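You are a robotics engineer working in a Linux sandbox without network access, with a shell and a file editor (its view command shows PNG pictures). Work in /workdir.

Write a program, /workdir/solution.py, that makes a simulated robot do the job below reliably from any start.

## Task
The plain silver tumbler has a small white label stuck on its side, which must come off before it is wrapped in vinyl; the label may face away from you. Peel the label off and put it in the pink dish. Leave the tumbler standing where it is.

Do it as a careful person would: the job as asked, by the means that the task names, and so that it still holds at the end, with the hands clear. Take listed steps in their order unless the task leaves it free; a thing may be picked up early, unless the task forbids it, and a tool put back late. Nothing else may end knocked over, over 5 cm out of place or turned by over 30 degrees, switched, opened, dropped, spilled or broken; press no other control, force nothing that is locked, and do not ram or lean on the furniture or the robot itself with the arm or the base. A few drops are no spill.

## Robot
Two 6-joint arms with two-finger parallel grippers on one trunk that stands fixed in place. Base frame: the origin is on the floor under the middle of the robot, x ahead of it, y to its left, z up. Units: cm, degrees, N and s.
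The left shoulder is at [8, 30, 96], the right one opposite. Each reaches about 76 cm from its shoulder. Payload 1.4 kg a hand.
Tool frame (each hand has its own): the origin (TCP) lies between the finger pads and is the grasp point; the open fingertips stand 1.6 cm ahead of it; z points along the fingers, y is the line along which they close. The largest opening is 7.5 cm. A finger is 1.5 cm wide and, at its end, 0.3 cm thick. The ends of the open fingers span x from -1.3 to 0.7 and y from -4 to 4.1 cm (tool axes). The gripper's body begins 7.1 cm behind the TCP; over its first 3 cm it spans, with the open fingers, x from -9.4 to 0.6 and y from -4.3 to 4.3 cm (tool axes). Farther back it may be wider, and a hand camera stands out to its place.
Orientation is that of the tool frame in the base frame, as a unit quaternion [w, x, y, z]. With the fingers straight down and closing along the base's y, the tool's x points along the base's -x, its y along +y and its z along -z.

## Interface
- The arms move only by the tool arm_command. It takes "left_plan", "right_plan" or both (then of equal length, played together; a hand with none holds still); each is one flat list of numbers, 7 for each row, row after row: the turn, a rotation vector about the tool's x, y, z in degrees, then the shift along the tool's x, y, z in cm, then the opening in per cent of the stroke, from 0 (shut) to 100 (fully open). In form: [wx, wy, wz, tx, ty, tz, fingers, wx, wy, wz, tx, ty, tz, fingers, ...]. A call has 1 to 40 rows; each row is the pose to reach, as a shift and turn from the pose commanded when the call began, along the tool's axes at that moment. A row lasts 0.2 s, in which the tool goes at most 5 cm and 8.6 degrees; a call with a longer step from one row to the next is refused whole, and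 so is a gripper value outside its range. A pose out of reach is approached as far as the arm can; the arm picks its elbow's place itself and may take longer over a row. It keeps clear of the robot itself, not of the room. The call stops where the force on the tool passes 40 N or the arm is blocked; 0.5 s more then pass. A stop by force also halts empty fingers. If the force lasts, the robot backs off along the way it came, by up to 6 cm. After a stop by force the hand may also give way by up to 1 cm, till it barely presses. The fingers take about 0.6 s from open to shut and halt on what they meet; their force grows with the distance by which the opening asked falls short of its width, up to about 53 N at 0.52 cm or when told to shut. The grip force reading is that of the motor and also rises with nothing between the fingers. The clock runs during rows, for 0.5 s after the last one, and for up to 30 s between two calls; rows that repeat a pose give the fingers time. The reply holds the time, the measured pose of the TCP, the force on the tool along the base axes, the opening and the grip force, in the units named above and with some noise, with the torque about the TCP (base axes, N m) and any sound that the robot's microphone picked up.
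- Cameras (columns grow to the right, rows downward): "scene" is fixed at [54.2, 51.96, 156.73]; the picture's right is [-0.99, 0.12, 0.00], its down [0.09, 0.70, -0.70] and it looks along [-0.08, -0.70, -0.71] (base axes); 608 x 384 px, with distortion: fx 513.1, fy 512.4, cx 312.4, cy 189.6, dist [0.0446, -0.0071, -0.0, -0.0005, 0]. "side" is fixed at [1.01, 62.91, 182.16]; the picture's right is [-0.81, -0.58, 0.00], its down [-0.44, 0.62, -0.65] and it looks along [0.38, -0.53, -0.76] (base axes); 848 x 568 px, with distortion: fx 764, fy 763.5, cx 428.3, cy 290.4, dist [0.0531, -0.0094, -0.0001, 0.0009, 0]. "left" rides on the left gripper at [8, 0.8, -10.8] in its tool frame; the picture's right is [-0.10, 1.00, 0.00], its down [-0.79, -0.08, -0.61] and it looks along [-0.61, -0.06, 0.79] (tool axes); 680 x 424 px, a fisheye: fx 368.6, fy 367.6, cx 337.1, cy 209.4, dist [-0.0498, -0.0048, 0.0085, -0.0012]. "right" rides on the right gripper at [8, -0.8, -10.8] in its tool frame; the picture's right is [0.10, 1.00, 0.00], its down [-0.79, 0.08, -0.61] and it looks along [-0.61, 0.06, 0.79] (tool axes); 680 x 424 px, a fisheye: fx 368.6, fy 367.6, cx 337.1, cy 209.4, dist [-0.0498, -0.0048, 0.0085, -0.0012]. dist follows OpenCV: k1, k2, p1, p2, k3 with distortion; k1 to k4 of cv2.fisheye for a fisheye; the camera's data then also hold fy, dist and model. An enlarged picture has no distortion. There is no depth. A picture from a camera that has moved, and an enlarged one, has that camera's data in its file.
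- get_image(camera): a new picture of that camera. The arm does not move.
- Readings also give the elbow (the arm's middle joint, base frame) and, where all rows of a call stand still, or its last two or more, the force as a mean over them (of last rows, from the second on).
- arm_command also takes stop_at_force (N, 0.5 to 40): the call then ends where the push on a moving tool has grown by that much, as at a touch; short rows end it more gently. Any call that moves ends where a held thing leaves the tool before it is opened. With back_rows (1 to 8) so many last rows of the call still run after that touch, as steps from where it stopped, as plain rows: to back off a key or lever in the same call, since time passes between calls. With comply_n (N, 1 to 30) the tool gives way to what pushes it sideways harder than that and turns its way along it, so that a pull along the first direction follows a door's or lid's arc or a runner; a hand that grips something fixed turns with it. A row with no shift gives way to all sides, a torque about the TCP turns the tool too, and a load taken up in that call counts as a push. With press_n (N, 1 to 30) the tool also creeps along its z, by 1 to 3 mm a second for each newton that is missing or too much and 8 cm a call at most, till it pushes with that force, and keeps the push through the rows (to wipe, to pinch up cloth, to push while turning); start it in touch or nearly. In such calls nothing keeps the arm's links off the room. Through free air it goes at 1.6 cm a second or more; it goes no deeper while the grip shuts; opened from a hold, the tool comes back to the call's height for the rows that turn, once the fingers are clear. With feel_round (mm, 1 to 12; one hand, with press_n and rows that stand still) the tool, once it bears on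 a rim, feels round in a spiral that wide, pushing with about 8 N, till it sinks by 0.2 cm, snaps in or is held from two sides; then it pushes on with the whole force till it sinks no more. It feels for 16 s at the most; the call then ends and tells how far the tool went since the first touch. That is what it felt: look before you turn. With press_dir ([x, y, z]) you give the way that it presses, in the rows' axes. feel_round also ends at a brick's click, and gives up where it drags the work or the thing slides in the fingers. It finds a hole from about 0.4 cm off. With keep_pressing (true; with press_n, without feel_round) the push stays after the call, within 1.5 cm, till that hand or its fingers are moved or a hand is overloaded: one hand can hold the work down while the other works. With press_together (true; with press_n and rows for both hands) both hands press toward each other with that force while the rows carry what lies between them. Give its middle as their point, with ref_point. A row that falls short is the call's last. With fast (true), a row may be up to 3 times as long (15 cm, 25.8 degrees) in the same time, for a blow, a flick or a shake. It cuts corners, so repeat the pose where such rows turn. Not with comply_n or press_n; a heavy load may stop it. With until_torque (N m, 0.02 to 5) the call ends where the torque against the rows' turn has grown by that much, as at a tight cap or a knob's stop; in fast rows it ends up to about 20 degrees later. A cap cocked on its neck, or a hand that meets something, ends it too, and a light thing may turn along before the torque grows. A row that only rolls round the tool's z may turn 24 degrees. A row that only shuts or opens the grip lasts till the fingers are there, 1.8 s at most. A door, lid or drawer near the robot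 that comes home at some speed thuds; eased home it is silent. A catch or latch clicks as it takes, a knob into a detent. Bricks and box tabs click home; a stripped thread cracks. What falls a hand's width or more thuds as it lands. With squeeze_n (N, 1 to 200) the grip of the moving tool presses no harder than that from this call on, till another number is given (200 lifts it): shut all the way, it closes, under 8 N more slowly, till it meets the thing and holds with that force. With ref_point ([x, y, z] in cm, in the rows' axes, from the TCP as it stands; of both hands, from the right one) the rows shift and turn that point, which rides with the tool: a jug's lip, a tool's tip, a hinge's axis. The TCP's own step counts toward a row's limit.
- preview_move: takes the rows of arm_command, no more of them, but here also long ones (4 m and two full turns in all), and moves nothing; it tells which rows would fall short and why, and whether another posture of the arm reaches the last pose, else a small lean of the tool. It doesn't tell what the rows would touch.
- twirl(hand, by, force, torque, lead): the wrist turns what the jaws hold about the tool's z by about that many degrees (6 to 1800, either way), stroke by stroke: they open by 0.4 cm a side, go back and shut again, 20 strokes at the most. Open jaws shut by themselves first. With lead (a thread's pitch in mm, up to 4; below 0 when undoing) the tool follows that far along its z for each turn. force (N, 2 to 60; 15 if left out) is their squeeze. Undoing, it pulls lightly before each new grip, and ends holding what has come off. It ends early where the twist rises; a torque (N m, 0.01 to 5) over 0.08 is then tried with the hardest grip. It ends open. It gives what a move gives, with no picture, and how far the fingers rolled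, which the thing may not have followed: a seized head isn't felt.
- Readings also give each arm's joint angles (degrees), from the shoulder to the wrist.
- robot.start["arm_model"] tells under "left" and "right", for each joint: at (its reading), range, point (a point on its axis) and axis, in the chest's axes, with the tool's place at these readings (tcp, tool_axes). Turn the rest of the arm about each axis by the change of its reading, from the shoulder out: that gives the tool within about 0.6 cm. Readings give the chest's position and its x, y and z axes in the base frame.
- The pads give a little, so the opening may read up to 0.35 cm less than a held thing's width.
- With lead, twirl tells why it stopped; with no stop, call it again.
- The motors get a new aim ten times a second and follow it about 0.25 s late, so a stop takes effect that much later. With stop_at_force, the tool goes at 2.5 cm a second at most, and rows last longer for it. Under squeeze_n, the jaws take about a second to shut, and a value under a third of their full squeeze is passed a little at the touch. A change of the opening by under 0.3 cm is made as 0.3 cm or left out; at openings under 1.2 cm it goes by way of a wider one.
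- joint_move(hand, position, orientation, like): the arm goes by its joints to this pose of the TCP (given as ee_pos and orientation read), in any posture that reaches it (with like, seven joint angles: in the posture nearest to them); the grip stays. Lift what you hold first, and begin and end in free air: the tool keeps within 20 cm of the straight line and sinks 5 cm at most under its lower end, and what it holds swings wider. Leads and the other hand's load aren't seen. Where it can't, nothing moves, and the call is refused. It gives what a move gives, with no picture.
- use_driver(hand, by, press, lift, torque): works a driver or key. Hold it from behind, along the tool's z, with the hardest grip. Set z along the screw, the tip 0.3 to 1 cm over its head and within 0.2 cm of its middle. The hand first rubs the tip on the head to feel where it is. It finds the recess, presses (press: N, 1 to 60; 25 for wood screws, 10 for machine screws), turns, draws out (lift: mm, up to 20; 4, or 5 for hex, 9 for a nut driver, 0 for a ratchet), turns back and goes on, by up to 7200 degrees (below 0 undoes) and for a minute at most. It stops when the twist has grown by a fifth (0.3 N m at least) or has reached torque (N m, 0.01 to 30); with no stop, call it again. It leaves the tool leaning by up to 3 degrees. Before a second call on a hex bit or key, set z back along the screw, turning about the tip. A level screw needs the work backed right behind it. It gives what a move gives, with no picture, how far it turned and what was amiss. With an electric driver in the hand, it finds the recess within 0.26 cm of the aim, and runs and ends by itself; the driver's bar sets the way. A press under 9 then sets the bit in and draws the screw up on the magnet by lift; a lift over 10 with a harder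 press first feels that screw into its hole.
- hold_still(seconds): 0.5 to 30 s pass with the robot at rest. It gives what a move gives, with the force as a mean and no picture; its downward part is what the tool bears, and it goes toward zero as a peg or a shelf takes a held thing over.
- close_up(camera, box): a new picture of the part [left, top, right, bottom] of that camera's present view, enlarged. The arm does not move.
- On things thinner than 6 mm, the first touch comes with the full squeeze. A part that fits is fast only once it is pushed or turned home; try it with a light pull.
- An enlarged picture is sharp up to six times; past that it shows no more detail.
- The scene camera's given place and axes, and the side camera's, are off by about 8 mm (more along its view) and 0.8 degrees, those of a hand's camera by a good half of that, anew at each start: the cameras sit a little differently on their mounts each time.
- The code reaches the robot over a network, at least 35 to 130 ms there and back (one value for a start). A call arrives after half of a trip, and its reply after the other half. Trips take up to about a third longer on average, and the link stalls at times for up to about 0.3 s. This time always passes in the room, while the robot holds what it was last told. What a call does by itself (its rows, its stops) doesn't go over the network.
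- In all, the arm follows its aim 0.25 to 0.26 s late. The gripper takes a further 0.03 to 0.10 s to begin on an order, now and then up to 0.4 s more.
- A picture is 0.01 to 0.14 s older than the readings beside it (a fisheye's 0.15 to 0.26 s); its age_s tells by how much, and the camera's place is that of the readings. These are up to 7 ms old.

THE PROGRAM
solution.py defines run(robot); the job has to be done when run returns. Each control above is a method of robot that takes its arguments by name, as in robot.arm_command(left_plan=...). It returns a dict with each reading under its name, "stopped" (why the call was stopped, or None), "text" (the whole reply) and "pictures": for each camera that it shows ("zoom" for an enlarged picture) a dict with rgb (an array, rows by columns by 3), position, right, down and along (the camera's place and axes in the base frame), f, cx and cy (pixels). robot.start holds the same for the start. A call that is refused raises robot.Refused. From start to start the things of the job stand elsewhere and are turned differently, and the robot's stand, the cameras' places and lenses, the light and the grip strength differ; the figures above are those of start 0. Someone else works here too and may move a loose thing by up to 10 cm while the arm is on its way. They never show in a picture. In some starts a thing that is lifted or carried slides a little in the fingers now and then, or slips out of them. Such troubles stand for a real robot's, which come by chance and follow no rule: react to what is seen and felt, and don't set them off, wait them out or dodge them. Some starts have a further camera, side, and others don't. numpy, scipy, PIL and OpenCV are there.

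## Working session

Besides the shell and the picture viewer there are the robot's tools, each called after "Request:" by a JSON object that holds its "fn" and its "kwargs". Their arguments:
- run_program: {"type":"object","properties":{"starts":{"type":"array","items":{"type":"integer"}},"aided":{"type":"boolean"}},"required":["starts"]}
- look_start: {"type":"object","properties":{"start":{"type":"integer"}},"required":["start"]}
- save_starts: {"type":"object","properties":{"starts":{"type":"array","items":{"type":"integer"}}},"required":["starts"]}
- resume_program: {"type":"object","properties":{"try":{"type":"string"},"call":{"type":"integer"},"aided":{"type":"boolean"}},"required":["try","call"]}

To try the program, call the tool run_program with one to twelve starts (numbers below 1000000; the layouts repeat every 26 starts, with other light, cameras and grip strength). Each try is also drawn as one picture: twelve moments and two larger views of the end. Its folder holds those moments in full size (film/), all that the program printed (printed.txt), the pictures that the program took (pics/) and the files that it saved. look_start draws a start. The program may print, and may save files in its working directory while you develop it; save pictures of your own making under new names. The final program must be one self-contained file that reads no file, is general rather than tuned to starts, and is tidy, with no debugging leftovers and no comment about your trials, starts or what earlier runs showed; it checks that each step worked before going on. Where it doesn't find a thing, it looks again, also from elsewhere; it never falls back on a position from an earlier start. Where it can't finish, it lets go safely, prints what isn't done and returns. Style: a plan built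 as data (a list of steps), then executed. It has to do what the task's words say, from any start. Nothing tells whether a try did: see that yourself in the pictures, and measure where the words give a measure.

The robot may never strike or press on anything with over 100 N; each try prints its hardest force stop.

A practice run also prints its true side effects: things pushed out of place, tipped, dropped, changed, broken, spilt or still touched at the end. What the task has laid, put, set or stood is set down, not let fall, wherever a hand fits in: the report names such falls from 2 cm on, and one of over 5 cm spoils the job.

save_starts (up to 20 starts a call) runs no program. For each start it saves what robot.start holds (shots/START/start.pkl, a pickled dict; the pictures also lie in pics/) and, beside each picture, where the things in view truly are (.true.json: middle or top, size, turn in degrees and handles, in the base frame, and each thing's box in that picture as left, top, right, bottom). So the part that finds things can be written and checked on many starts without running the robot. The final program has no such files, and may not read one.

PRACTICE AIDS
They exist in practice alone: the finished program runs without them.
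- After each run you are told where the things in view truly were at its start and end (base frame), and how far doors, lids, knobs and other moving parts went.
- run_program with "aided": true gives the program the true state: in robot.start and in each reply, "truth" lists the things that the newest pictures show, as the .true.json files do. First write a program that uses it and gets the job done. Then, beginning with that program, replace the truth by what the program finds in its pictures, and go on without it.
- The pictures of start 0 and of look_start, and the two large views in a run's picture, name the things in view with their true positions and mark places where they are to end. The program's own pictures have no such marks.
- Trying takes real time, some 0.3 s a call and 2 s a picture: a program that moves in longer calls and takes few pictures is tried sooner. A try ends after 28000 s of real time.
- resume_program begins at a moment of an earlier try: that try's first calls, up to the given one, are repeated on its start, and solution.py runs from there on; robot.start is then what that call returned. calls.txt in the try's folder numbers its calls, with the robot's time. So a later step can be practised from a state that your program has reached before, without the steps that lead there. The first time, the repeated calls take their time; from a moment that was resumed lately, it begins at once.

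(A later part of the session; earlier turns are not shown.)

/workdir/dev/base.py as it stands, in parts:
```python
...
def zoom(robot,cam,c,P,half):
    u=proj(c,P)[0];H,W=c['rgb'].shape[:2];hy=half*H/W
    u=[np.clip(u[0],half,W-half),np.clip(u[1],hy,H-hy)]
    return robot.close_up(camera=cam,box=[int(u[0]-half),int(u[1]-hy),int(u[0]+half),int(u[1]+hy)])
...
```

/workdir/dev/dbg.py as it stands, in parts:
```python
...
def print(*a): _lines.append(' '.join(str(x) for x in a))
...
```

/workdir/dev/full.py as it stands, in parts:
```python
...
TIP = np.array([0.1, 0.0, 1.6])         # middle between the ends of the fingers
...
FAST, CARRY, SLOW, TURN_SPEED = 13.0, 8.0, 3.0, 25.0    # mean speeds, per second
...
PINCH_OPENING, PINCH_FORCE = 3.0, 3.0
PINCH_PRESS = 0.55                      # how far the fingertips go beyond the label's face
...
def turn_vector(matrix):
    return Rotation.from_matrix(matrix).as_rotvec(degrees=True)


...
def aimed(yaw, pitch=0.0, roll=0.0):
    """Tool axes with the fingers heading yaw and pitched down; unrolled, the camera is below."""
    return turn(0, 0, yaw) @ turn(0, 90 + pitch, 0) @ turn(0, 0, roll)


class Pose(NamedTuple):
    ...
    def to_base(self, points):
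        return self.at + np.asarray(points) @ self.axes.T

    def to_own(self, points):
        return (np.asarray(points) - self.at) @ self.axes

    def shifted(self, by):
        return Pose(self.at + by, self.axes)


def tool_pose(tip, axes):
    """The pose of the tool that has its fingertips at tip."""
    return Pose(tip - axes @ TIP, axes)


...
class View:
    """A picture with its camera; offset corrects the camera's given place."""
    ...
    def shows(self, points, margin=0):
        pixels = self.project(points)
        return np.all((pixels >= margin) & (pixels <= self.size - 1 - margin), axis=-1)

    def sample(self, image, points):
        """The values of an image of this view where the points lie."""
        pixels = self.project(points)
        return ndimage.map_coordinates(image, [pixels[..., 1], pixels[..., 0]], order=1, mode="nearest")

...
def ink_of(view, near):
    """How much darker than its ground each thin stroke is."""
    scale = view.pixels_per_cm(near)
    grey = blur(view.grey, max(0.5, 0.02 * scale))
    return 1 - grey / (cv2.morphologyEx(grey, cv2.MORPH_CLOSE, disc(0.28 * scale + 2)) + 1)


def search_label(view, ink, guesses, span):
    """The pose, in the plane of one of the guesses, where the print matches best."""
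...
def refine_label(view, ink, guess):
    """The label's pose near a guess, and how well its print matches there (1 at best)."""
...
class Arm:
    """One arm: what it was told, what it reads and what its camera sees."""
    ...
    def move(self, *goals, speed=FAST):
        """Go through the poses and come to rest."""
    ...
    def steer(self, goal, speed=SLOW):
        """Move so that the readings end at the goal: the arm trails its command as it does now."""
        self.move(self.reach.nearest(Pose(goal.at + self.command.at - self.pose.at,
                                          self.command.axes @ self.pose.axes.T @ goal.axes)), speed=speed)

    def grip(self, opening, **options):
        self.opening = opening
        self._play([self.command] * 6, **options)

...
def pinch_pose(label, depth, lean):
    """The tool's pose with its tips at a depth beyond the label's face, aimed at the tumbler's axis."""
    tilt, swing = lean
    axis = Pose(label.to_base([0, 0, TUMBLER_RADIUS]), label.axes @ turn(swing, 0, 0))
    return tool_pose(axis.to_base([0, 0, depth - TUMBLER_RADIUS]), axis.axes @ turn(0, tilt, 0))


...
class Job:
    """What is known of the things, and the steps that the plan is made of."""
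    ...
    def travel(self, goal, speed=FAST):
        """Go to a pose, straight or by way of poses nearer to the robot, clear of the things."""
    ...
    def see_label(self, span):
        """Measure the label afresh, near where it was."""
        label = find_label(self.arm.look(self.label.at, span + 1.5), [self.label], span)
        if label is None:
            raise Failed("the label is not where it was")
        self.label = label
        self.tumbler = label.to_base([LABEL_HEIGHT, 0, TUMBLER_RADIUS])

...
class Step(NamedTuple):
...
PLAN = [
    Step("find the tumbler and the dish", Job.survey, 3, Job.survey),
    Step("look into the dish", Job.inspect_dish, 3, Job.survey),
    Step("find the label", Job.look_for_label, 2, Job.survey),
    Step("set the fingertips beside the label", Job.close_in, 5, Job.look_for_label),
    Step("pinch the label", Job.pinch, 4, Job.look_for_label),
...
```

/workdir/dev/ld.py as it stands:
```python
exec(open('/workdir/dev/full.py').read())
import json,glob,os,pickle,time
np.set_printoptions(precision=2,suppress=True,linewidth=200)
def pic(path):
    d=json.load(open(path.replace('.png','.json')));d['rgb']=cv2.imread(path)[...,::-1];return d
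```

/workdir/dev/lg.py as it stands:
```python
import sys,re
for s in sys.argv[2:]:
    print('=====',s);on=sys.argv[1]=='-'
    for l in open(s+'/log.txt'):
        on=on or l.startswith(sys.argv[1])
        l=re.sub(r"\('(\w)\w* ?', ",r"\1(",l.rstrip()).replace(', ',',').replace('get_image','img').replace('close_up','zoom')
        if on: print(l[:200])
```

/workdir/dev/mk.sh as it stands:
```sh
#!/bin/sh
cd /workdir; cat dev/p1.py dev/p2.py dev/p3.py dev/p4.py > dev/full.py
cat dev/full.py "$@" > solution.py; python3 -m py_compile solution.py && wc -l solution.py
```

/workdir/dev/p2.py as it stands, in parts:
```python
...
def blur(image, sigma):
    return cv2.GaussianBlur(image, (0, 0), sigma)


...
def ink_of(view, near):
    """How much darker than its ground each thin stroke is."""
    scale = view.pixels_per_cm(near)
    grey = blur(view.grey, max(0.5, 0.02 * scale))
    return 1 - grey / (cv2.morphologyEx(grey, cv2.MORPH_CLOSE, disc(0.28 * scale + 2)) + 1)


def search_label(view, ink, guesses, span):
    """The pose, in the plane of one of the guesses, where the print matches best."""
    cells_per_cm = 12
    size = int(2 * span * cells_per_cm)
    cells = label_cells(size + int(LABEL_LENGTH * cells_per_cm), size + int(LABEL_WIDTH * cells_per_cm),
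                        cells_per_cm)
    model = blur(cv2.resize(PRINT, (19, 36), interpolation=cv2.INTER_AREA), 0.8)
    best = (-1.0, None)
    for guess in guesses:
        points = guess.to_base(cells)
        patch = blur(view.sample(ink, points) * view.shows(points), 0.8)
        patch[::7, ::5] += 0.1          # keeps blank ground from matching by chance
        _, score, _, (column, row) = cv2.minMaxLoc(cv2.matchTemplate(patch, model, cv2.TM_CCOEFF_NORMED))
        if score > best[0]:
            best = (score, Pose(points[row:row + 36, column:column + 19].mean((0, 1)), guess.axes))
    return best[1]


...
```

Request:
{"fn": "resume_program", "kwargs": {"try": "runs/024_start195", "call": 19, "aided": true}}

```text
start 195: the program ran to its end; ended at 33 s after 12 calls; force stops 0; side effects: blank tumbler is still touched; size label is still touched; picture: runs/026_start195/film.png
truly, at the start (base frame, cm): size label middle [73.3, 5.0, 95.0], turned -90.0 degrees; scrap dish middle [69.3, -18.9, 81.5], turned -75.0 degrees; vinyl wad middle [69.7, -20.3, 81.1], turned -75.0 degrees; vinyl wad middle [69.1, -17.8, 81.0], turned -75.0 degrees; blank tumbler middle [77.0, 5.0, 90.2], turned -180.0 degrees
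truly, at the end (base frame, cm): size label middle [73.9, 5.0, 95.1], turned -89.0 degrees; scrap dish middle [69.3, -18.9, 81.5], turned -75.0 degrees; blank tumbler middle [77.4, 5.1, 90.4], turned -179.0 degrees; vinyl overhang middle [89.2, 15.1, 83.6], its own corners [[88.7, 15.2, 80.0], [88.7, 15.2, 80.0], [89.6, 14.9, 80.0], [89.6, 14.9, 80.0]], 39% lying open; vinyl wad middle [69.1, -17.8, 81.0], turned -75.0 degrees; long vinyl strip middle [95.3, 9.9, 81.2], its own corners [[99.4, 7.1, 82.6], [90.0, 13.5, 80.2], [90.4, 13.9, 80.1], [99.5, 7.1, 82.1]], 100% lying open; snowflake tumbler middle [98.8, 11.3, 83.7], turned -111.0 degrees; vinyl wad middle [69.7, -20.3, 81.1], turned -75.0 degrees; weeding pen button middle [103.4, -0.3, 80.6], slid to -0.0 (shut 0.0, open 0.5); weeding pen middle [105.9, -6.5, 80.7], turned 21.0 degrees; resin ball middle [85.2, 42.9, 82.3], turned -90.0 degrees; tumbler cradle middle [89.5, -32.0, 82.1], turned -90.0 degrees
truly, parts that move: weeding pen button slides from 0 (shut) to 5 (open) mm: -0 at the start, -0 to -0 on the way, -0 at the end
start 3.42 [73.5, 5.1, 95.1] -90.0 [77.2, 5.1, 90.3] [0.55 0.41 1.22] [ 2.46  7.09 -1.11]
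2.7 2.53 [73.7, 5.2, 95.2] -90.0 [77.3, 5.1, 90.3] [-0.06  0.58  2.29] [ 0.19  1.48 -1.09]
2.3 2.24 [73.7, 5.2, 95.2] -90.0 [77.3, 5.1, 90.3] [-0.24  0.61  2.64] [ 0.17 -0.87 -0.2 ]
1.95 1.95 [73.8, 5.1, 95.2] -90.0 [77.4, 5.1, 90.3] [-0.16  0.5   2.53] [1.7  0.43 0.1 ]
1.6 1.57 [73.9, 5.0, 95.1] -89.0 [77.4, 5.1, 90.4] [-0.19  0.32  2.62] [2.31 0.83 0.68]
0 1.57 [73.9, 5.0, 95.1] -89.0 [77.4, 5.1, 90.4] [-0.02  0.3   2.33] [1.5  2.92 0.41]
```

```bash
cd /workdir && python3 - <<'E'
import cv2,glob,numpy as np
fs=sorted(glob.glob('runs/026_start195/pics/*zoom.png'))[-6:];print(fs)
ims=[cv2.imread(f)[60:620,60:620] for f in fs]
cv2.imwrite('pics/m.png',np.vstack([np.hstack(ims[:3]),np.hstack(ims[3:])]))
E
```

```text
['runs/026_start195/pics/026_zoom.png', 'runs/026_start195/pics/028_zoom.png', 'runs/026_start195/pics/031_zoom.png', 'runs/026_start195/pics/033_zoom.png', 'runs/026_start195/pics/035_zoom.png', 'runs/026_start195/pics/038_zoom.png']
```

View /workdir/pics/m.png

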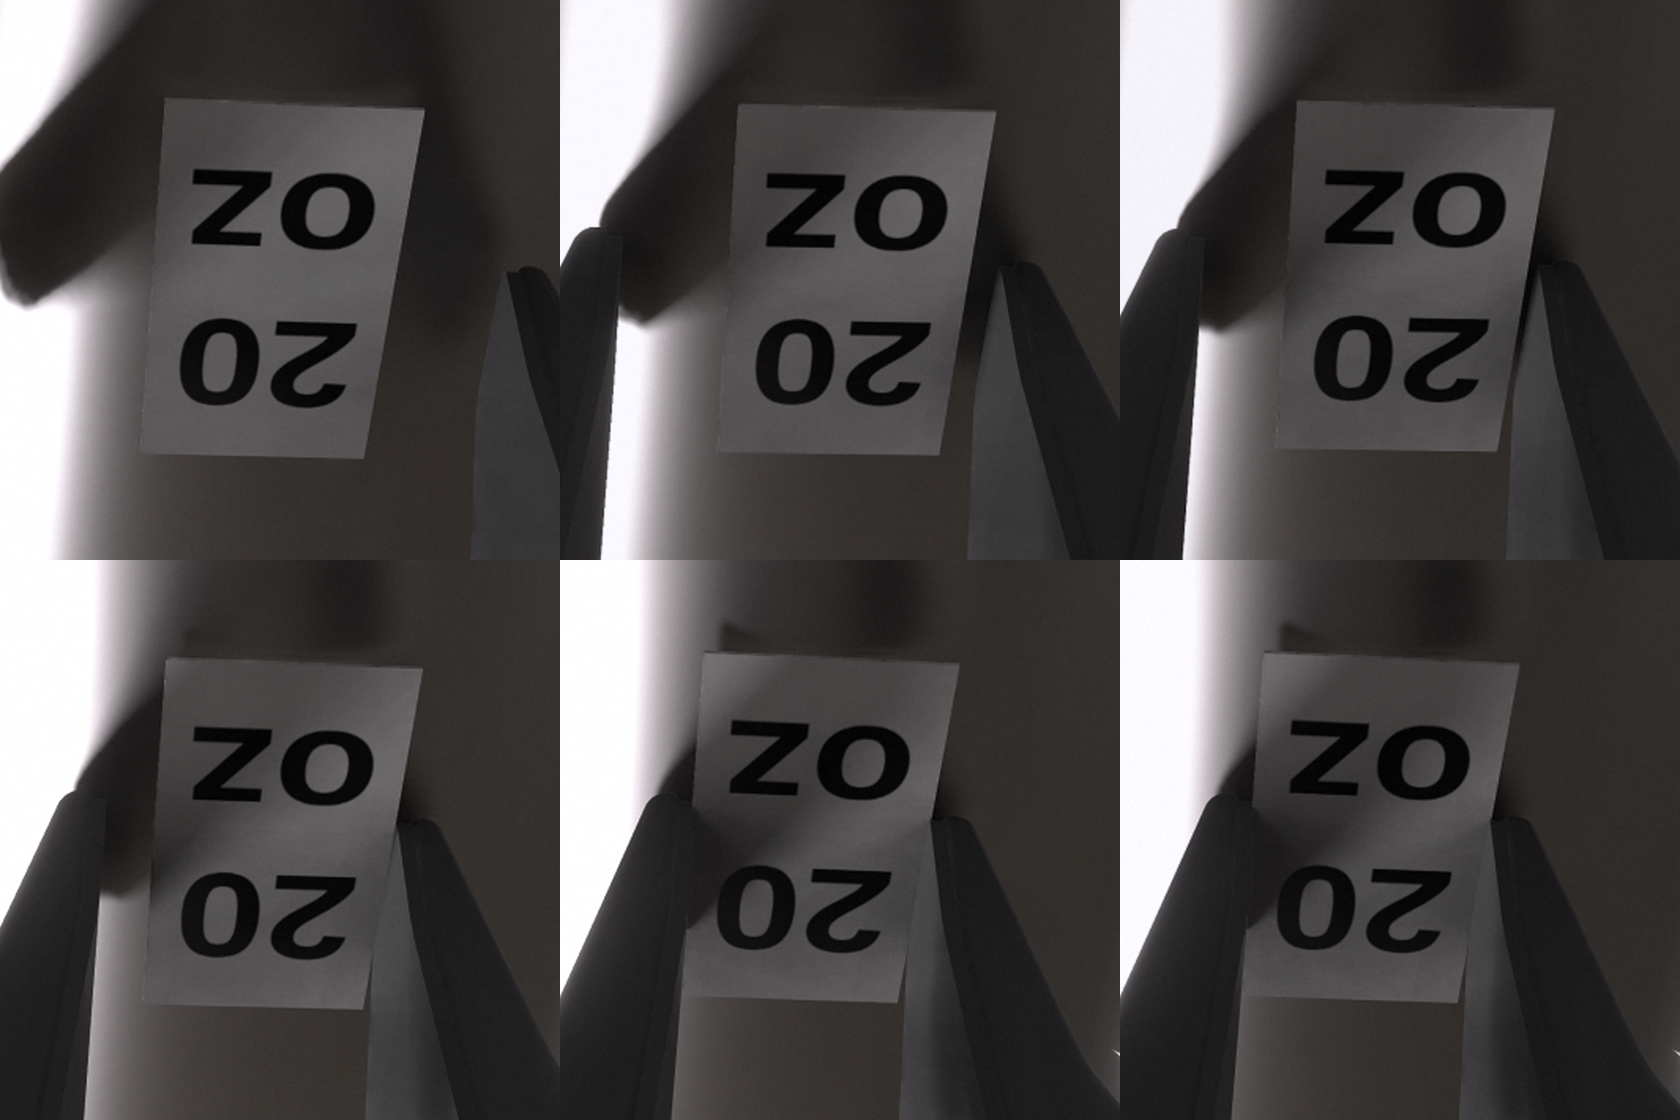

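```bash
cd /workdir && cat > dev/x3.py <<'E'

np.set_printoptions(precision=2, suppress=True, linewidth=200)
def run(robot):
    robot.start['pictures']=robot.get_image(camera='right')['pictures'];a=Arm(robot,'right')
    def z(tag):
        r=robot.close_up(camera='right',box=[290,115,404,229]);T={t['name']:t for t in r['truth']}
        print(tag,a.width,T['size label']['centre'],T['size label']['yaw'],T['blank tumbler']['centre'],T['blank tumbler']['yaw'])
    for o in OPENINGS:
        a.grip(o,squeeze_n=SQ);z(o)
    a.move(a.command.shifted([-3,0,0]),speed=1.2);a.move(a.command.shifted([-6,0,0]),speed=3);z('off')
OPENINGS=(2.7,2.3,1.95,1.6,0);SQ=3
E
dev/mk.sh dev/x3.py
```

```text
1041 solution.py
```

Request:
{"fn": "resume_program", "kwargs": {"try": "runs/024_start143", "call": 19, "aided": true}}

```text
start 143: the program ran to its end; ended at 42 s after 14 calls; force stops 0; side effects: size label is still touched; picture: runs/027_start143/film.png
truly, at the start (base frame, cm): size label middle [73.3, 5.0, 95.0], turned -90.0 degrees; scrap dish middle [69.3, -18.9, 81.5], turned -75.0 degrees; vinyl wad middle [69.7, -20.3, 81.1], turned -75.0 degrees; vinyl wad middle [69.1, -17.8, 81.0], turned -75.0 degrees
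truly, at the end (base frame, cm): size label middle [65.3, 4.4, 93.2], turned -86.0 degrees; scrap dish middle [69.3, -18.9, 81.5], turned -75.0 degrees; blank tumbler middle [77.4, 5.0, 90.2], turned -177.0 degrees; vinyl wad middle [69.1, -17.8, 81.0], turned -75.0 degrees; vinyl wad middle [69.7, -20.3, 81.1], turned -75.0 degrees; vinyl overhang middle [89.2, 15.1, 83.6], its own corners [[88.7, 15.2, 80.0], [88.7, 15.2, 80.0], [89.6, 14.9, 80.0], [89.6, 14.9, 80.0]], 39% lying open; long vinyl strip middle [95.3, 9.9, 81.2], its own corners [[99.4, 7.1, 82.6], [90.0, 13.5, 80.2], [90.4, 13.9, 80.1], [99.5, 7.1, 82.1]], 100% lying open; snowflake tumbler middle [98.8, 11.3, 83.7], turned -111.0 degrees; weeding pen middle [105.9, -6.5, 80.7], turned 21.0 degrees
2.7 2.59 [73.6, 5.3, 95.1] -91.0 [77.2, 5.2, 90.3] 179.0
2.3 2.3 [73.6, 5.3, 95.1] -91.0 [77.3, 5.2, 90.3] 179.0
1.95 1.91 [73.7, 5.0, 95.0] -88.0 [77.4, 5.1, 90.3] -178.0
1.6 1.58 [73.7, 4.9, 95.0] -87.0 [77.4, 5.1, 90.3] -177.0
0 1.58 [73.8, 4.9, 95.0] -87.0 [77.4, 5.0, 90.3] -177.0
off 1.58 [65.3, 4.4, 93.2] -86.0 [77.4, 5.0, 90.2] -177.0
```

Request:
{"fn": "resume_program", "kwargs": {"try": "runs/023_start14", "call": 19, "aided": true}}

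```text
start 14: the program ran to its end; ended at 44 s after 14 calls; force stops 0; side effects: size label was dropped, not set down; size label was let fall 15 cm into its place; picture: runs/028_start14/film.png
truly, at the start (base frame, cm): size label middle [73.3, 5.0, 95.0], turned -90.0 degrees; scrap dish middle [79.7, -12.1, 81.5], turned 161.0 degrees; vinyl wad middle [78.3, -11.6, 81.1], turned 161.0 degrees; blank tumbler middle [77.0, 5.0, 90.2], turned -180.0 degrees
truly, at the end (base frame, cm): size label middle [69.8, 0.6, 80.0], turned -35.0 degrees; scrap dish middle [79.7, -12.1, 81.5], turned 161.0 degrees; blank tumbler middle [77.4, 4.9, 90.2], turned -177.0 degrees; vinyl wad middle [78.3, -11.6, 81.1], turned 161.0 degrees; vinyl wad middle [80.7, -12.5, 81.0], turned 161.0 degrees; vinyl overhang middle [89.2, 15.1, 83.6], its own corners [[88.7, 15.2, 80.0], [88.7, 15.2, 80.0], [89.6, 14.9, 80.0], [89.6, 14.9, 80.0]], 39% lying open; long vinyl strip middle [95.3, 9.9, 81.2], its own corners [[99.4, 7.1, 82.6], [90.0, 13.5, 80.2], [90.4, 13.9, 80.1], [99.5, 7.1, 82.1]], 100% lying open; snowflake tumbler middle [98.8, 11.3, 83.7], turned -111.0 degrees; weeding pen button middle [103.4, -0.3, 80.6], slid to -0.0 (shut 0.0, open 0.5); weeding pen middle [105.9, -6.5, 80.7], turned 21.0 degrees
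truly, parts that move: weeding pen button slides from 0 (shut) to 5 (open) mm: -0 at the start, -0 to -0 on the way, -0 at the end
2.7 2.65 [69.8, 0.6, 80.0] -35.0 [77.5, 5.3, 90.4] -178.0
2.3 2.36 [69.8, 0.6, 80.0] -35.0 [77.6, 5.1, 90.4] -178.0
1.95 1.97 [69.8, 0.6, 80.0] -35.0 [77.6, 5.2, 90.4] -178.0
1.6 1.67 [69.8, 0.6, 80.0] -35.0 [77.6, 5.1, 90.4] -178.0
0 0.0 [69.8, 0.6, 80.0] -35.0 [77.8, 4.9, 90.4] -177.0
off 0.0 [69.8, 0.6, 80.0] -35.0 [77.4, 4.9, 90.2] -177.0
```

```bash
cd /workdir && cat > dev/x3.py <<'E'

np.set_printoptions(precision=2, suppress=True, linewidth=200)
def run(robot):
    robot.start['pictures']=robot.get_image(camera='right')['pictures'];a=Arm(robot,'right')
    def z(tag):
        r=robot.close_up(camera='right',box=[290,115,404,229]);T={t['name']:t for t in r['truth']}
        print(tag,a.width,T['size label']['centre'],T['size label']['yaw'],T['blank tumbler']['centre'],T['blank tumbler']['yaw'])
    for o,sq in OPENINGS:
        a.grip(o,squeeze_n=sq);z((o,sq))
    a.move(a.command.shifted([-3,0,0]),speed=1.2);a.move(a.command.shifted([-6,0,0]),speed=3);z('off')
    def g(pc,**k):
        r=robot.arm_command(left_plan=[0]*6+[pc],**k);return r['t'],r['left_grip_width']
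    for sq in (1,2,3,7):
        for to in (0,60):
            t0,w0=g(100,squeeze_n=200);t1,w1=g(to,squeeze_n=sq);t2,w2=g(to);print(sq,to,'%.2f -> %.2f in %.1f -> %.2f in %.1f'%(w0,w1,t1-t0,w2,t2-t1))
OPENINGS=((0,1),(0,3))
E
dev/mk.sh dev/x3.py
```

```text
1046 solution.py
```

Request:
{"fn": "resume_program", "kwargs": {"try": "runs/023_start14", "call": 19, "aided": true}}

```text
start 14: the program ran to its end; ended at 86 s after 32 calls; force stops 0; side effects: size label was dropped, not set down; size label was let fall 15 cm into its place; picture: runs/029_start14/film.png
truly, at the start (base frame, cm): size label middle [73.3, 5.0, 95.0], turned -90.0 degrees; scrap dish middle [79.7, -12.1, 81.5], turned 161.0 degrees; vinyl wad middle [78.3, -11.6, 81.1], turned 161.0 degrees; blank tumbler middle [77.0, 5.0, 90.2], turned -180.0 degrees
truly, at the end (base frame, cm): size label middle [69.8, 0.6, 80.0], turned -35.0 degrees; scrap dish middle [79.7, -12.1, 81.5], turned 161.0 degrees; blank tumbler middle [77.4, 4.9, 90.2], turned -176.0 degrees; vinyl wad middle [78.3, -11.6, 81.1], turned 161.0 degrees; vinyl wad middle [80.7, -12.5, 81.0], turned 161.0 degrees; vinyl overhang middle [89.2, 15.1, 83.6], its own corners [[88.7, 15.2, 80.0], [88.7, 15.2, 80.0], [89.6, 14.9, 80.0], [89.6, 14.9, 80.0]], 39% lying open; long vinyl strip middle [95.3, 9.9, 81.2], its own corners [[99.4, 7.1, 82.6], [90.0, 13.5, 80.2], [90.4, 13.9, 80.1], [99.5, 7.1, 82.1]], 100% lying open; snowflake tumbler middle [98.8, 11.3, 83.7], turned -111.0 degrees; weeding pen button middle [103.4, -0.3, 80.6], slid to -0.0 (shut 0.0, open 0.5); weeding pen middle [105.9, -6.5, 80.7], turned 21.0 degrees
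truly, parts that move: weeding pen button slides from 0 (shut) to 5 (open) mm: -0 at the start, -0 to -0 on the way, -0 at the end
(0, 1) 0.0 [69.8, 0.6, 80.0] -35.0 [77.8, 4.9, 90.4] -177.0
(0, 3) 0.0 [69.8, 0.6, 80.0] -35.0 [77.8, 4.9, 90.4] -177.0
off 0.0 [69.8, 0.6, 80.0] -35.0 [77.4, 4.9, 90.2] -176.0
1 0 7.50 -> 0.00 in 5.2 -> 0.00 in 0.8
1 60 7.45 -> 4.35 in 2.6 -> 4.35 in 0.8
2 0 7.45 -> 0.00 in 5.4 -> 0.00 in 0.9
2 60 7.50 -> 4.51 in 2.4 -> 4.51 in 0.8
3 0 7.50 -> 0.00 in 5.4 -> 0.00 in 0.8
3 60 7.46 -> 4.37 in 2.6 -> 4.37 in 0.8
7 0 7.46 -> 0.00 in 5.3 -> 0.00 in 0.8
7 60 7.46 -> 4.66 in 2.7 -> 4.66 in 0.8
```

```bash
cd /workdir && cat > dev/x4.py <<'E'

def _cycles(s):
    a = s.arm; out = []
    T = lambda: {t['name']: t for t in s.robot.close_up(camera=a.side, box=[290, 115, 404, 229])['truth']}
    try:
        for k, (swing, mode) in enumerate(TRIALS):
            lean = (0, swing)
            a.opening = PINCH_OPENING
            a.steer(pinch_pose(s.label, -4, lean), speed=5); s.see_label(2)
            for depth, speed in ((-2.5, SLOW), (-0.9, SLOW), (PINCH_PRESS, 1.5)):
                a.steer(tool_pose(pinch_pose(s.label, depth, lean).to_base(TIP), a.pose.axes), speed); s.see_label(1)
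            off = a.pose.to_own(s.label.at) - TIP; rot = turn_vector(a.pose.axes.T @ s.label.axes)
            t0 = T()
            for o in mode: a.grip(o, squeeze_n=3)
            w = a.width; t1 = T()
            a.grip(3.0); t2 = T()
            d = np.subtract(t1['blank tumbler']['centre'], t0['blank tumbler']['centre'])
            out.append('yaw %.1f tilt %.0f e %.2f d %.2f m%d: w %.2f turn %.0f dy %.1f z %.1f' % (rot[0], rot[1], off[1], -off[2], len(mode), w, (t1['blank tumbler']['yaw'] - t0['blank tumbler']['yaw'] + 180) % 360 - 180, d[1], t2['size label']['centre'][2]))
            if t2['size label']['centre'][2] < 90: break
            a.move(a.command.shifted(-4.5 * a.command.axes[:, 2]), speed=SLOW); s.see_label(2)
    finally:
        open('trials.txt', 'w').write('\n'.join(out) + '\n')
def _near(s):
    s.arm.opening = PINCH_OPENING
    s.travel(pinch_pose(s.label, -10, (0, 0))); s.see_label(3)
TRIALS = [(0, (0,))] * 6 + [(-2, (0,)), (2, (0,))] * 3 + [(-4, (0,)), (4, (0,))] * 3
PLAN[:] = [s._replace(tries=1) for s in PLAN[:3]] + [Step('near', _near, 1, _near), Step('cycles', _cycles, 1, _cycles)]
Job.let_go = lambda s: None
E
dev/mk.sh dev/dbg.py dev/x4.py
```

```text
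1108 solution.py
```

Request:
{"fn": "run_program", "kwargs": {"starts": [22,3], "aided": true}}

```text
start 22: the program ran to its end; ended at 63 s after 55 calls; force stops 0; side effects: blank tumbler is still touched; size label was dropped, not set down; size label was let fall 14 cm into its place; picture: runs/030_start22/film.png
truly, at the start (base frame, cm): size label middle [68.3, 0.0, 95.0], turned -90.0 degrees; scrap dish middle [62.8, -14.0, 81.5], turned 29.0 degrees; vinyl wad middle [61.8, -14.5, 81.0], turned 29.0 degrees; vinyl wad middle [64.1, -13.2, 81.1], turned 29.0 degrees; resin ball middle [80.2, 37.9, 82.3], turned -90.0 degrees; blank tumbler middle [72.0, 0.0, 90.2], turned -180.0 degrees
truly, at the end (base frame, cm): size label middle [65.7, 0.5, 80.0], turned -98.0 degrees; scrap dish middle [62.8, -14.0, 81.5], turned 29.0 degrees; blank tumbler middle [72.3, -0.1, 90.3], turned -177.0 degrees; vinyl wad middle [64.1, -13.2, 81.1], turned 29.0 degrees; vinyl wad middle [61.8, -14.5, 81.0], turned 29.0 degrees; vinyl overhang middle [84.2, 10.1, 83.6], its own corners [[83.7, 10.2, 80.0], [83.7, 10.2, 80.0], [84.6, 9.9, 80.0], [84.6, 9.9, 80.0]], 39% lying open; long vinyl strip middle [90.3, 4.9, 81.2], its own corners [[94.4, 2.1, 82.6], [85.0, 8.5, 80.2], [85.4, 8.9, 80.1], [94.5, 2.1, 82.1]], 100% lying open; snowflake tumbler middle [93.8, 6.3, 83.7], turned -111.0 degrees; weeding pen button middle [98.4, -5.3, 80.6], slid to -0.0 (shut 0.0, open 0.5); weeding pen middle [100.9, -11.5, 80.7], turned 21.0 degrees; resin ball middle [80.2, 37.9, 82.3], turned -90.0 degrees; tumbler cradle middle [84.5, -37.0, 82.1], turned -90.0 degrees
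truly, parts that move: weeding pen button slides from 0 (shut) to 5 (open) mm: -0 at the start, -0 to -0 on the way, -0 at the end

start 3: the program ran to its end; ended at 29 s after 25 calls; force stops 0; side effects: blank tumbler is still touched; size label was dropped, not set down; size label was let fall 15 cm into its place; picture: runs/030_start3/film.png
truly, at the start (base frame, cm): size label middle [68.3, 0.0, 95.0], turned -90.0 degrees; scrap dish middle [60.1, -23.7, 81.5], turned -160.0 degrees; vinyl wad middle [58.7, -24.2, 81.1], turned -160.0 degrees; vinyl wad middle [61.2, -23.4, 81.0], turned -160.0 degrees; resin ball middle [80.2, 37.9, 82.3], turned -90.0 degrees; blank tumbler middle [72.0, 0.0, 90.2], turned -180.0 degrees
truly, at the end (base frame, cm): size label middle [66.1, 0.4, 80.0], turned -98.0 degrees; scrap dish middle [60.1, -23.7, 81.5], turned -160.0 degrees; blank tumbler middle [72.5, -0.1, 90.4], turned -178.0 degrees; vinyl overhang middle [84.2, 10.1, 83.6], its own corners [[83.7, 10.2, 80.0], [83.7, 10.2, 80.0], [84.6, 9.9, 80.0], [84.6, 9.9, 80.0]], 39% lying open; long vinyl strip middle [90.3, 4.9, 81.2], its own corners [[94.4, 2.1, 82.6], [85.0, 8.5, 80.2], [85.4, 8.9, 80.1], [94.5, 2.1, 82.1]], 100% lying open; snowflake tumbler middle [93.8, 6.3, 83.7], turned -111.0 degrees; vinyl wad middle [61.2, -23.4, 81.0], turned -160.0 degrees; vinyl wad middle [58.7, -24.2, 81.1], turned -160.0 degrees; weeding pen button middle [98.4, -5.3, 80.6], slid to -0.0 (shut 0.0, open 0.5); weeding pen middle [100.9, -11.5, 80.7], turned 21.0 degrees; resin ball middle [80.2, 37.9, 82.3], turned -90.0 degrees; tumbler cradle middle [84.5, -37.0, 82.1], turned -90.0 degrees
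truly, parts that move: weeding pen button slides from 0 (shut) to 5 (open) mm: -0 at the start, -0 to -0 on the way, -0 at the end
```

```bash
cd /workdir && tail -n 30 runs/030_start*/trials.txt
```

```text
==> runs/030_start22/trials.txt <==
yaw -0.7 tilt -1 e 0.03 d 0.41 m1: w 1.57 turn 0 dy 0.1 z 95.0
yaw -0.2 tilt 2 e -0.05 d 0.40 m1: w 1.57 turn 0 dy 0.0 z 95.1
yaw 0.2 tilt 2 e -0.01 d 0.33 m1: w 1.57 turn 0 dy 0.0 z 80.0

==> runs/030_start3/trials.txt <==
yaw 0.4 tilt 8 e -0.07 d -0.65 m1: w 1.55 turn 0 dy 0.0 z 80.0
```

```bash
cd /workdir && python3 dev/lg.py 'find the label' runs/030_start3 | grep -v zoom | cut -c1-130; for d in runs/022_start{0,23,2} runs/023_start{5,23,2,11,25}; do echo $d; grep label-tip $d/log.txt | tail -5 | cut -c15-70 | tr '\n' '|' | sed 's/  */ /g; s/ at[^|]*|/|/g'; echo; done
```

```text
===== runs/030_start3
find the label
  #7 t=10.0 right [45.96,0.38,100.14] w=7.5  [s([68.3,0.0,95.0])]
     camera error [-0.3   0.62  1.04]
     label-tip [-7.03 -1.28 20.56] rot [ -1.14 -36.4    0.05] at [68.11 -0.8  93.15] spare 10.2
near
  #11 t=13.9 right [56.15,-0.98,93.02] w=2.94  [s([68.3,0.0,95.0])]
     label-tip [-1.07  0.69 13.22] rot [-0.53 -6.86  0.89] at [70.94  0.02 94.25] spare 8.1
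cycles
  #13 t=17.4 right [65.55,-0.04,94.18] w=2.94  [s([68.3,0.0,95.0])]
     label-tip [ 0.   -0.26  3.63] rot [ 0.3   3.21 -0.58] at [70.74 -0.19 94.88] spare 8.7
  #15 t=19.3 right [66.62,-0.3,94.5] w=2.94  [s([68.3,0.0,95.0])]
     label-tip [0.35 0.04 2.05] rot [ 0.45  7.   -0.61] at [70.29 -0.17 94.62] spare 8.4
  #17 t=21.2 right [67.84,-0.3,94.5] w=2.94  [s([68.3,0.0,95.0])]
     label-tip [0.16 0.01 0.71] rot [ 0.2   7.93 -0.53] at [70.16 -0.23 94.61] spare 7.4
  #19 t=23.7 right [69.06,-0.13,94.73] w=2.94  [s([68.9,0.1,95.2])]
     label-tip [-0.36 -0.07  0.65] rot [ 0.36  7.61 -0.83] at [71.24 -0.17 95.36] spare 6.3
  #22 t=27.2 right [69.15,-0.17,94.76] w=1.55  [s([69.1,0.2,95.3])]
  #24 t=29.3 right [69.16,-0.17,94.75] w=2.96  [s([66.1,0.4,80.0])]
Done: the label lies in the pink dish and the tumbler stands where it was.
runs/022_start0
 [-0.04 -0.12 9.9 ] rot [ 1.06 -5.63 -0.27]| [-0.23 -0.17 5.05] rot [-0.44 -3.6 0.2 ]| [-0.09 -0.05 2.53] rot [-0.15 -3.22 0.37]| [-0.09 0.08 0.84] rot [-0.47 -2.87 0.41]| [ 0.11 -0.09 -0.36] rot [-0.61 -1.21 0.48]|
runs/022_start23
 [ 1.61 -0.25 10.57] rot [-0.32 10.95 -0.14]| [ 1.15 -0.04 4.94] rot [-0.25 9.34 -0.16]| [ 0.37 -0.09 2.35] rot [-0.3 9.36 -0.15]| [ 0.18 -0.05 0.89] rot [-0.41 9.66 -0.22]| [-0. -0.01 -0.35] rot [-0.02 10.16 -0.42]|
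runs/022_start2
 [-0.04 0.37 10.95] rot [0.44 0.11 1.24]| [-0.05 0.13 4.84] rot [-0.15 -3.01 0.12]| [-0.15 0.02 2.49] rot [-0.08 -2.81 -0.12]| [0.03 0.13 0.8 ] rot [-0.02 -2.68 -0.15]| [-0.02 -0.1 -0.35] rot [-0.05 -1.68 -0.61]|
runs/023_start5
 [-0.06 0.22 10.34] rot [-1.45 -2.18 0.29]| [-0.33 0.21 5.12] rot [-0.34 -4.03 -0.24]| [-0.12 -0.2 2.68] rot [-0.89 -4.39 0.05]| [0.02 0.02 0.85] rot [-0.97 -4.41 0.08]| [ 0.09 0.14 -0.32] rot [-2.06 -3.67 0.25]|
runs/023_start23
 [ 1.75 -0.31 10.39] rot [-1.24 15.74 -0.09]| [1.25 0.02 5.04] rot [ 0.5 9.15 -0.01]| [ 0.36 -0.15 2.53] rot [0.35 8.73 0.16]| [ 0.11 -0.03 0.94] rot [0.56 8.28 0.03]| [-0.09 0.03 -0.49] rot [0.34 8.34 0.01]|
runs/023_start2
 [ 0.35 0.26 10.77] rot [0.87 0.78 0.83]| [-0.36 0.24 4.92] rot [ 0.03 -3.47 0.18]| [-0.23 -0.01 2.56] rot [ 0.27 -3.56 0.1 ]| [0.01 0.1 0.79] rot [ 0.13 -3.42 -0.06]| [-0.02 -0.06 -0.29] rot [ 0.4 -3.01 -0.51]|
runs/023_start11
 [ 0.65 -0.34 8.98] rot [ 2.19 -10.69 -1.05]| [-0.1 0.78 5.05] rot [-0.97 -2.17 0.25]| [0.44 0.02 2.32] rot [-1.21 -0.43 0.41]| [ 0.06 -0.04 0.82] rot [-1.47 0.44 0.28]| [ 0.09 0.04 -0.41] rot [-1.25 0.59 0.25]|
runs/023_start25
 [-0.52 0.42 10.29] rot [ 0.04 -2.63 0.1 ]| [-0.07 -0.07 5.19] rot [ 0.77 -3.04 0.31]| [-0.03 -0.04 2.66] rot [ 1.04 -2.87 0.63]| [-0.16 0.07 0.7 ] rot [ 0.9 -3.1 0.66]| [ 0.08 -0.09 -0.26] rot [ 0.21 -2.61 0.75]|
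```

```bash
cd /workdir && ls runs/030_start3/pics/*zoom.png | tr '\n' ' '; python3 - <<'E'
import cv2,glob,numpy as np
fs=sorted(glob.glob('runs/030_start3/pics/*zoom.png'))
ims=[cv2.resize(cv2.imread(f),(560,560)) for f in (fs[1],fs[7],fs[8])]
cv2.imwrite('pics/m.png',np.hstack(ims))
E
```

```text
runs/030_start3/pics/007_zoom.png runs/030_start3/pics/009_zoom.png runs/030_start3/pics/010_zoom.png runs/030_start3/pics/011_zoom.png runs/030_start3/pics/014_zoom.png runs/030_start3/pics/016_zoom.png runs/030_start3/pics/019_zoom.png runs/030_start3/pics/021_zoom.png runs/030_start3/pics/023_zoom.png runs/030_start3/pics/024_zoom.png runs/030_start3/pics/027_zoom.png runs/030_start3/pics/029_zoom.png 
```

View /workdir/pics/m.png

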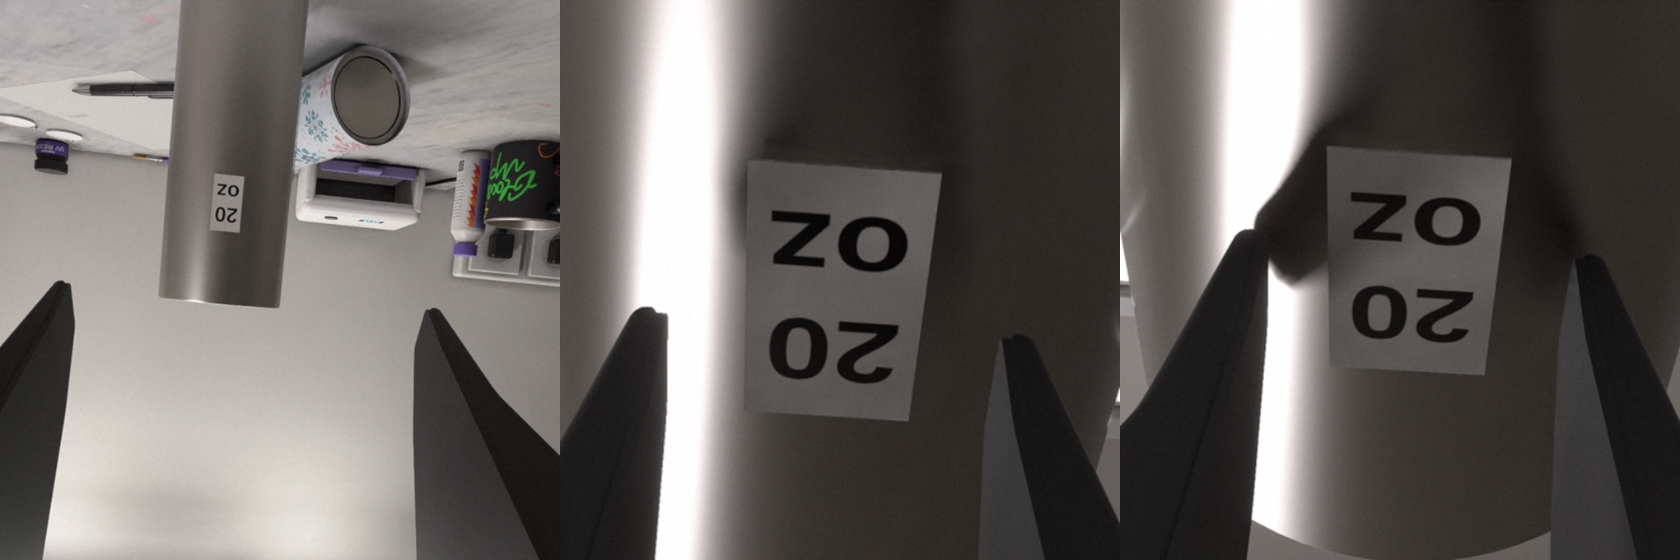

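```bash
cd /workdir && cat > dev/t15.py <<'E'
exec(open('/workdir/dev/ld.py').read())
for n,at in (('016',[70.74,-.19,94.88]),('019',[70.29,-.17,94.62]),('021',[70.16,-.23,94.61]),('023',[70.7,-.2,94.9]),('024',[70.7,-.2,94.9])):
    p=pic(f'runs/030_start3/pics/{n}_zoom.png');print(n,{k:(np.round(v,2).tolist() if not isinstance(v,str) else v) for k,v in p.items() if k in('position','f','cx','cy','age_s','box')})
    v=View(p,np.array([1.04,.62,.3]));g=Pose(np.array(at),aimed(0.,2));ink=ink_of(v,g.at)
    for dep in (.9,1,1.1):
        gg=Pose(v.pose.at+dep*(g.at-v.pose.at),g.axes);s=search_label(v,ink,[gg],1.0);m,l=refine_label(v,ink,s)
        print('   ',dep,'%.3f'%m,l.at,'dist %.2f'%np.linalg.norm(l.at-v.pose.at),turn_vector(g.axes.T@l.axes))
E
python3 dev/t15.py
```

```text
016 {'position': [56.15, -0.86, 84.57], 'f': 1435.9, 'cx': 389.6, 'cy': 704.9, 'age_s': 0.22}
    0.9 0.998 [69.68 -0.2  93.88] dist 15.40 [-1.23  0.91  0.55]
    1 0.998 [70.03 -0.2  94.13] dist 15.82 [-1.29 -1.36  0.85]
    1.1 0.997 [70.05 -0.2  94.15] dist 15.86 [-1.03 -1.62  0.91]
019 {'position': [57.26, -1.11, 84.86], 'f': 2013.3, 'cx': 399.2, 'cy': 698.3, 'age_s': 0.21}
    0.9 0.993 [69.51 -0.21 93.79] dist 14.15 [-0.74  2.03  0.29]
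    1 0.998 [69.96 -0.2  94.13] dist 14.71 [-0.96 -0.86  0.79]
    1.1 0.998 [70.   -0.19 94.16] dist 14.77 [-1.46 -1.22  0.86]
021 {'position': [58.46, -1.13, 84.88], 'f': 1840.4, 'cx': 393.7, 'cy': 559.8, 'age_s': 0.22}
    0.9 0.995 [69.65 -0.26 93.93] dist 13.41 [-0.97  1.04  0.58]
    1 0.997 [69.93 -0.25 94.17] dist 13.78 [-0.88 -0.88  0.83]
    1.1 0.993 [70.13 -0.25 94.34] dist 14.03 [-1.27 -2.32  1.1 ]
023 {'position': [59.78, -0.96, 85.02], 'f': 1687.4, 'cx': 421.2, 'cy': 449.9, 'age_s': 0.2}
    0.9 0.997 [70.36 -0.2  94.27] dist 13.08 [-1.26  2.49  0.19]
    1 0.996 [70.58 -0.19 94.48] dist 13.39 [-1.42  1.05  0.35]
    1.1 0.983 [70.92 -0.19 94.79] dist 13.85 [-1.63 -1.12  0.91]
024 {'position': [59.78, -0.96, 85.02], 'f': 2116.9, 'cx': 279.8, 'cy': 565.4, 'age_s': 0.23}
    0.9 0.997 [70.34 -0.2  94.25] dist 13.05 [-1.23  2.51  0.15]
    1 0.994 [70.65 -0.19 94.55] dist 13.49 [-1.    0.51  0.5 ]
    1.1 0.983 [70.89 -0.19 94.76] dist 13.80 [-2.13 -1.06  0.5 ]
```

```bash
cd /workdir && python3 - <<'E'
p=open('dev/p2.py').read()
p=p.replace("grey = blur(view.grey, max(0.5, 0.02 * scale))","grey = blur(view.grey.astype(np.float64), max(0.5, 0.02 * scale))")
p=p.replace("patch = blur(view.sample(ink, points) * view.shows(points), 0.8)","patch = blur(view.sample(ink, points) * view.shows(points), 0.8).astype(np.float32)")
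open('dev/p2.py','w').write(p)
E
dev/mk.sh; time python3 dev/t15.py
```

```text
1030 solution.py
016 {'position': [56.15, -0.86, 84.57], 'f': 1435.9, 'cx': 389.6, 'cy': 704.9, 'age_s': 0.22}
    0.9 0.999 [69.86 -0.2  94.01] dist 15.62 [-1.15 -0.22  0.72]
    1 0.999 [69.86 -0.2  94.01] dist 15.62 [-1.15 -0.22  0.72]
    1.1 0.999 [69.86 -0.2  94.01] dist 15.62 [-1.15 -0.22  0.72]
019 {'position': [57.26, -1.11, 84.86], 'f': 2013.3, 'cx': 399.2, 'cy': 698.3, 'age_s': 0.21}
    0.9 0.999 [69.86 -0.2  94.05] dist 14.59 [-1.22 -0.14  0.73]
    1 0.999 [69.86 -0.2  94.05] dist 14.59 [-1.22 -0.14  0.73]
    1.1 0.999 [69.86 -0.2  94.05] dist 14.59 [-1.22 -0.14  0.73]
021 {'position': [58.46, -1.13, 84.88], 'f': 1840.4, 'cx': 393.7, 'cy': 559.8, 'age_s': 0.22}
    0.9 0.997 [69.83 -0.25 94.09] dist 13.64 [-1.27 -0.19  0.75]
    1 0.997 [69.83 -0.25 94.09] dist 13.64 [-1.27 -0.19  0.75]
    1.1 0.997 [69.83 -0.25 94.09] dist 13.64 [-1.27 -0.19  0.75]
023 {'position': [59.78, -0.96, 85.02], 'f': 1687.4, 'cx': 421.2, 'cy': 449.9, 'age_s': 0.2}
    0.9 0.997 [70.44 -0.2  94.34] dist 13.19 [-1.39  2.01  0.27]
    1 0.997 [70.44 -0.2  94.34] dist 13.19 [-1.39  2.01  0.27]
    1.1 0.997 [70.44 -0.2  94.34] dist 13.19 [-1.39  2.01  0.27]
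024 {'position': [59.78, -0.96, 85.02], 'f': 2116.9, 'cx': 279.8, 'cy': 565.4, 'age_s': 0.23}
    0.9 0.998 [70.43 -0.2  94.33] dist 13.17 [-1.41  2.02  0.25]
    1 0.998 [70.43 -0.2  94.33] dist 13.17 [-1.41  2.02  0.25]
    1.1 0.998 [70.43 -0.2  94.33] dist 13.17 [-1.41  2.02  0.25]
real	0m2.299s
user	0m2.472s
sys	0m0.028s
```

```bash
cd /workdir && grep white runs/023_start2/log.txt; python3 - <<'E'
import cv2,glob,numpy as np
ims=[]
for s in (2,23,25):
    fs=sorted(glob.glob(f'runs/023_start{s}/pics/*zoom.png'));ims+=[cv2.resize(cv2.imread(f),(300,300),interpolation=cv2.INTER_AREA) for f in (fs[0],fs[-1])]
cv2.imwrite('pics/m.png',np.hstack(ims))
E
```

```text
     white 3.00
     white 2.76
     white 2.80
```

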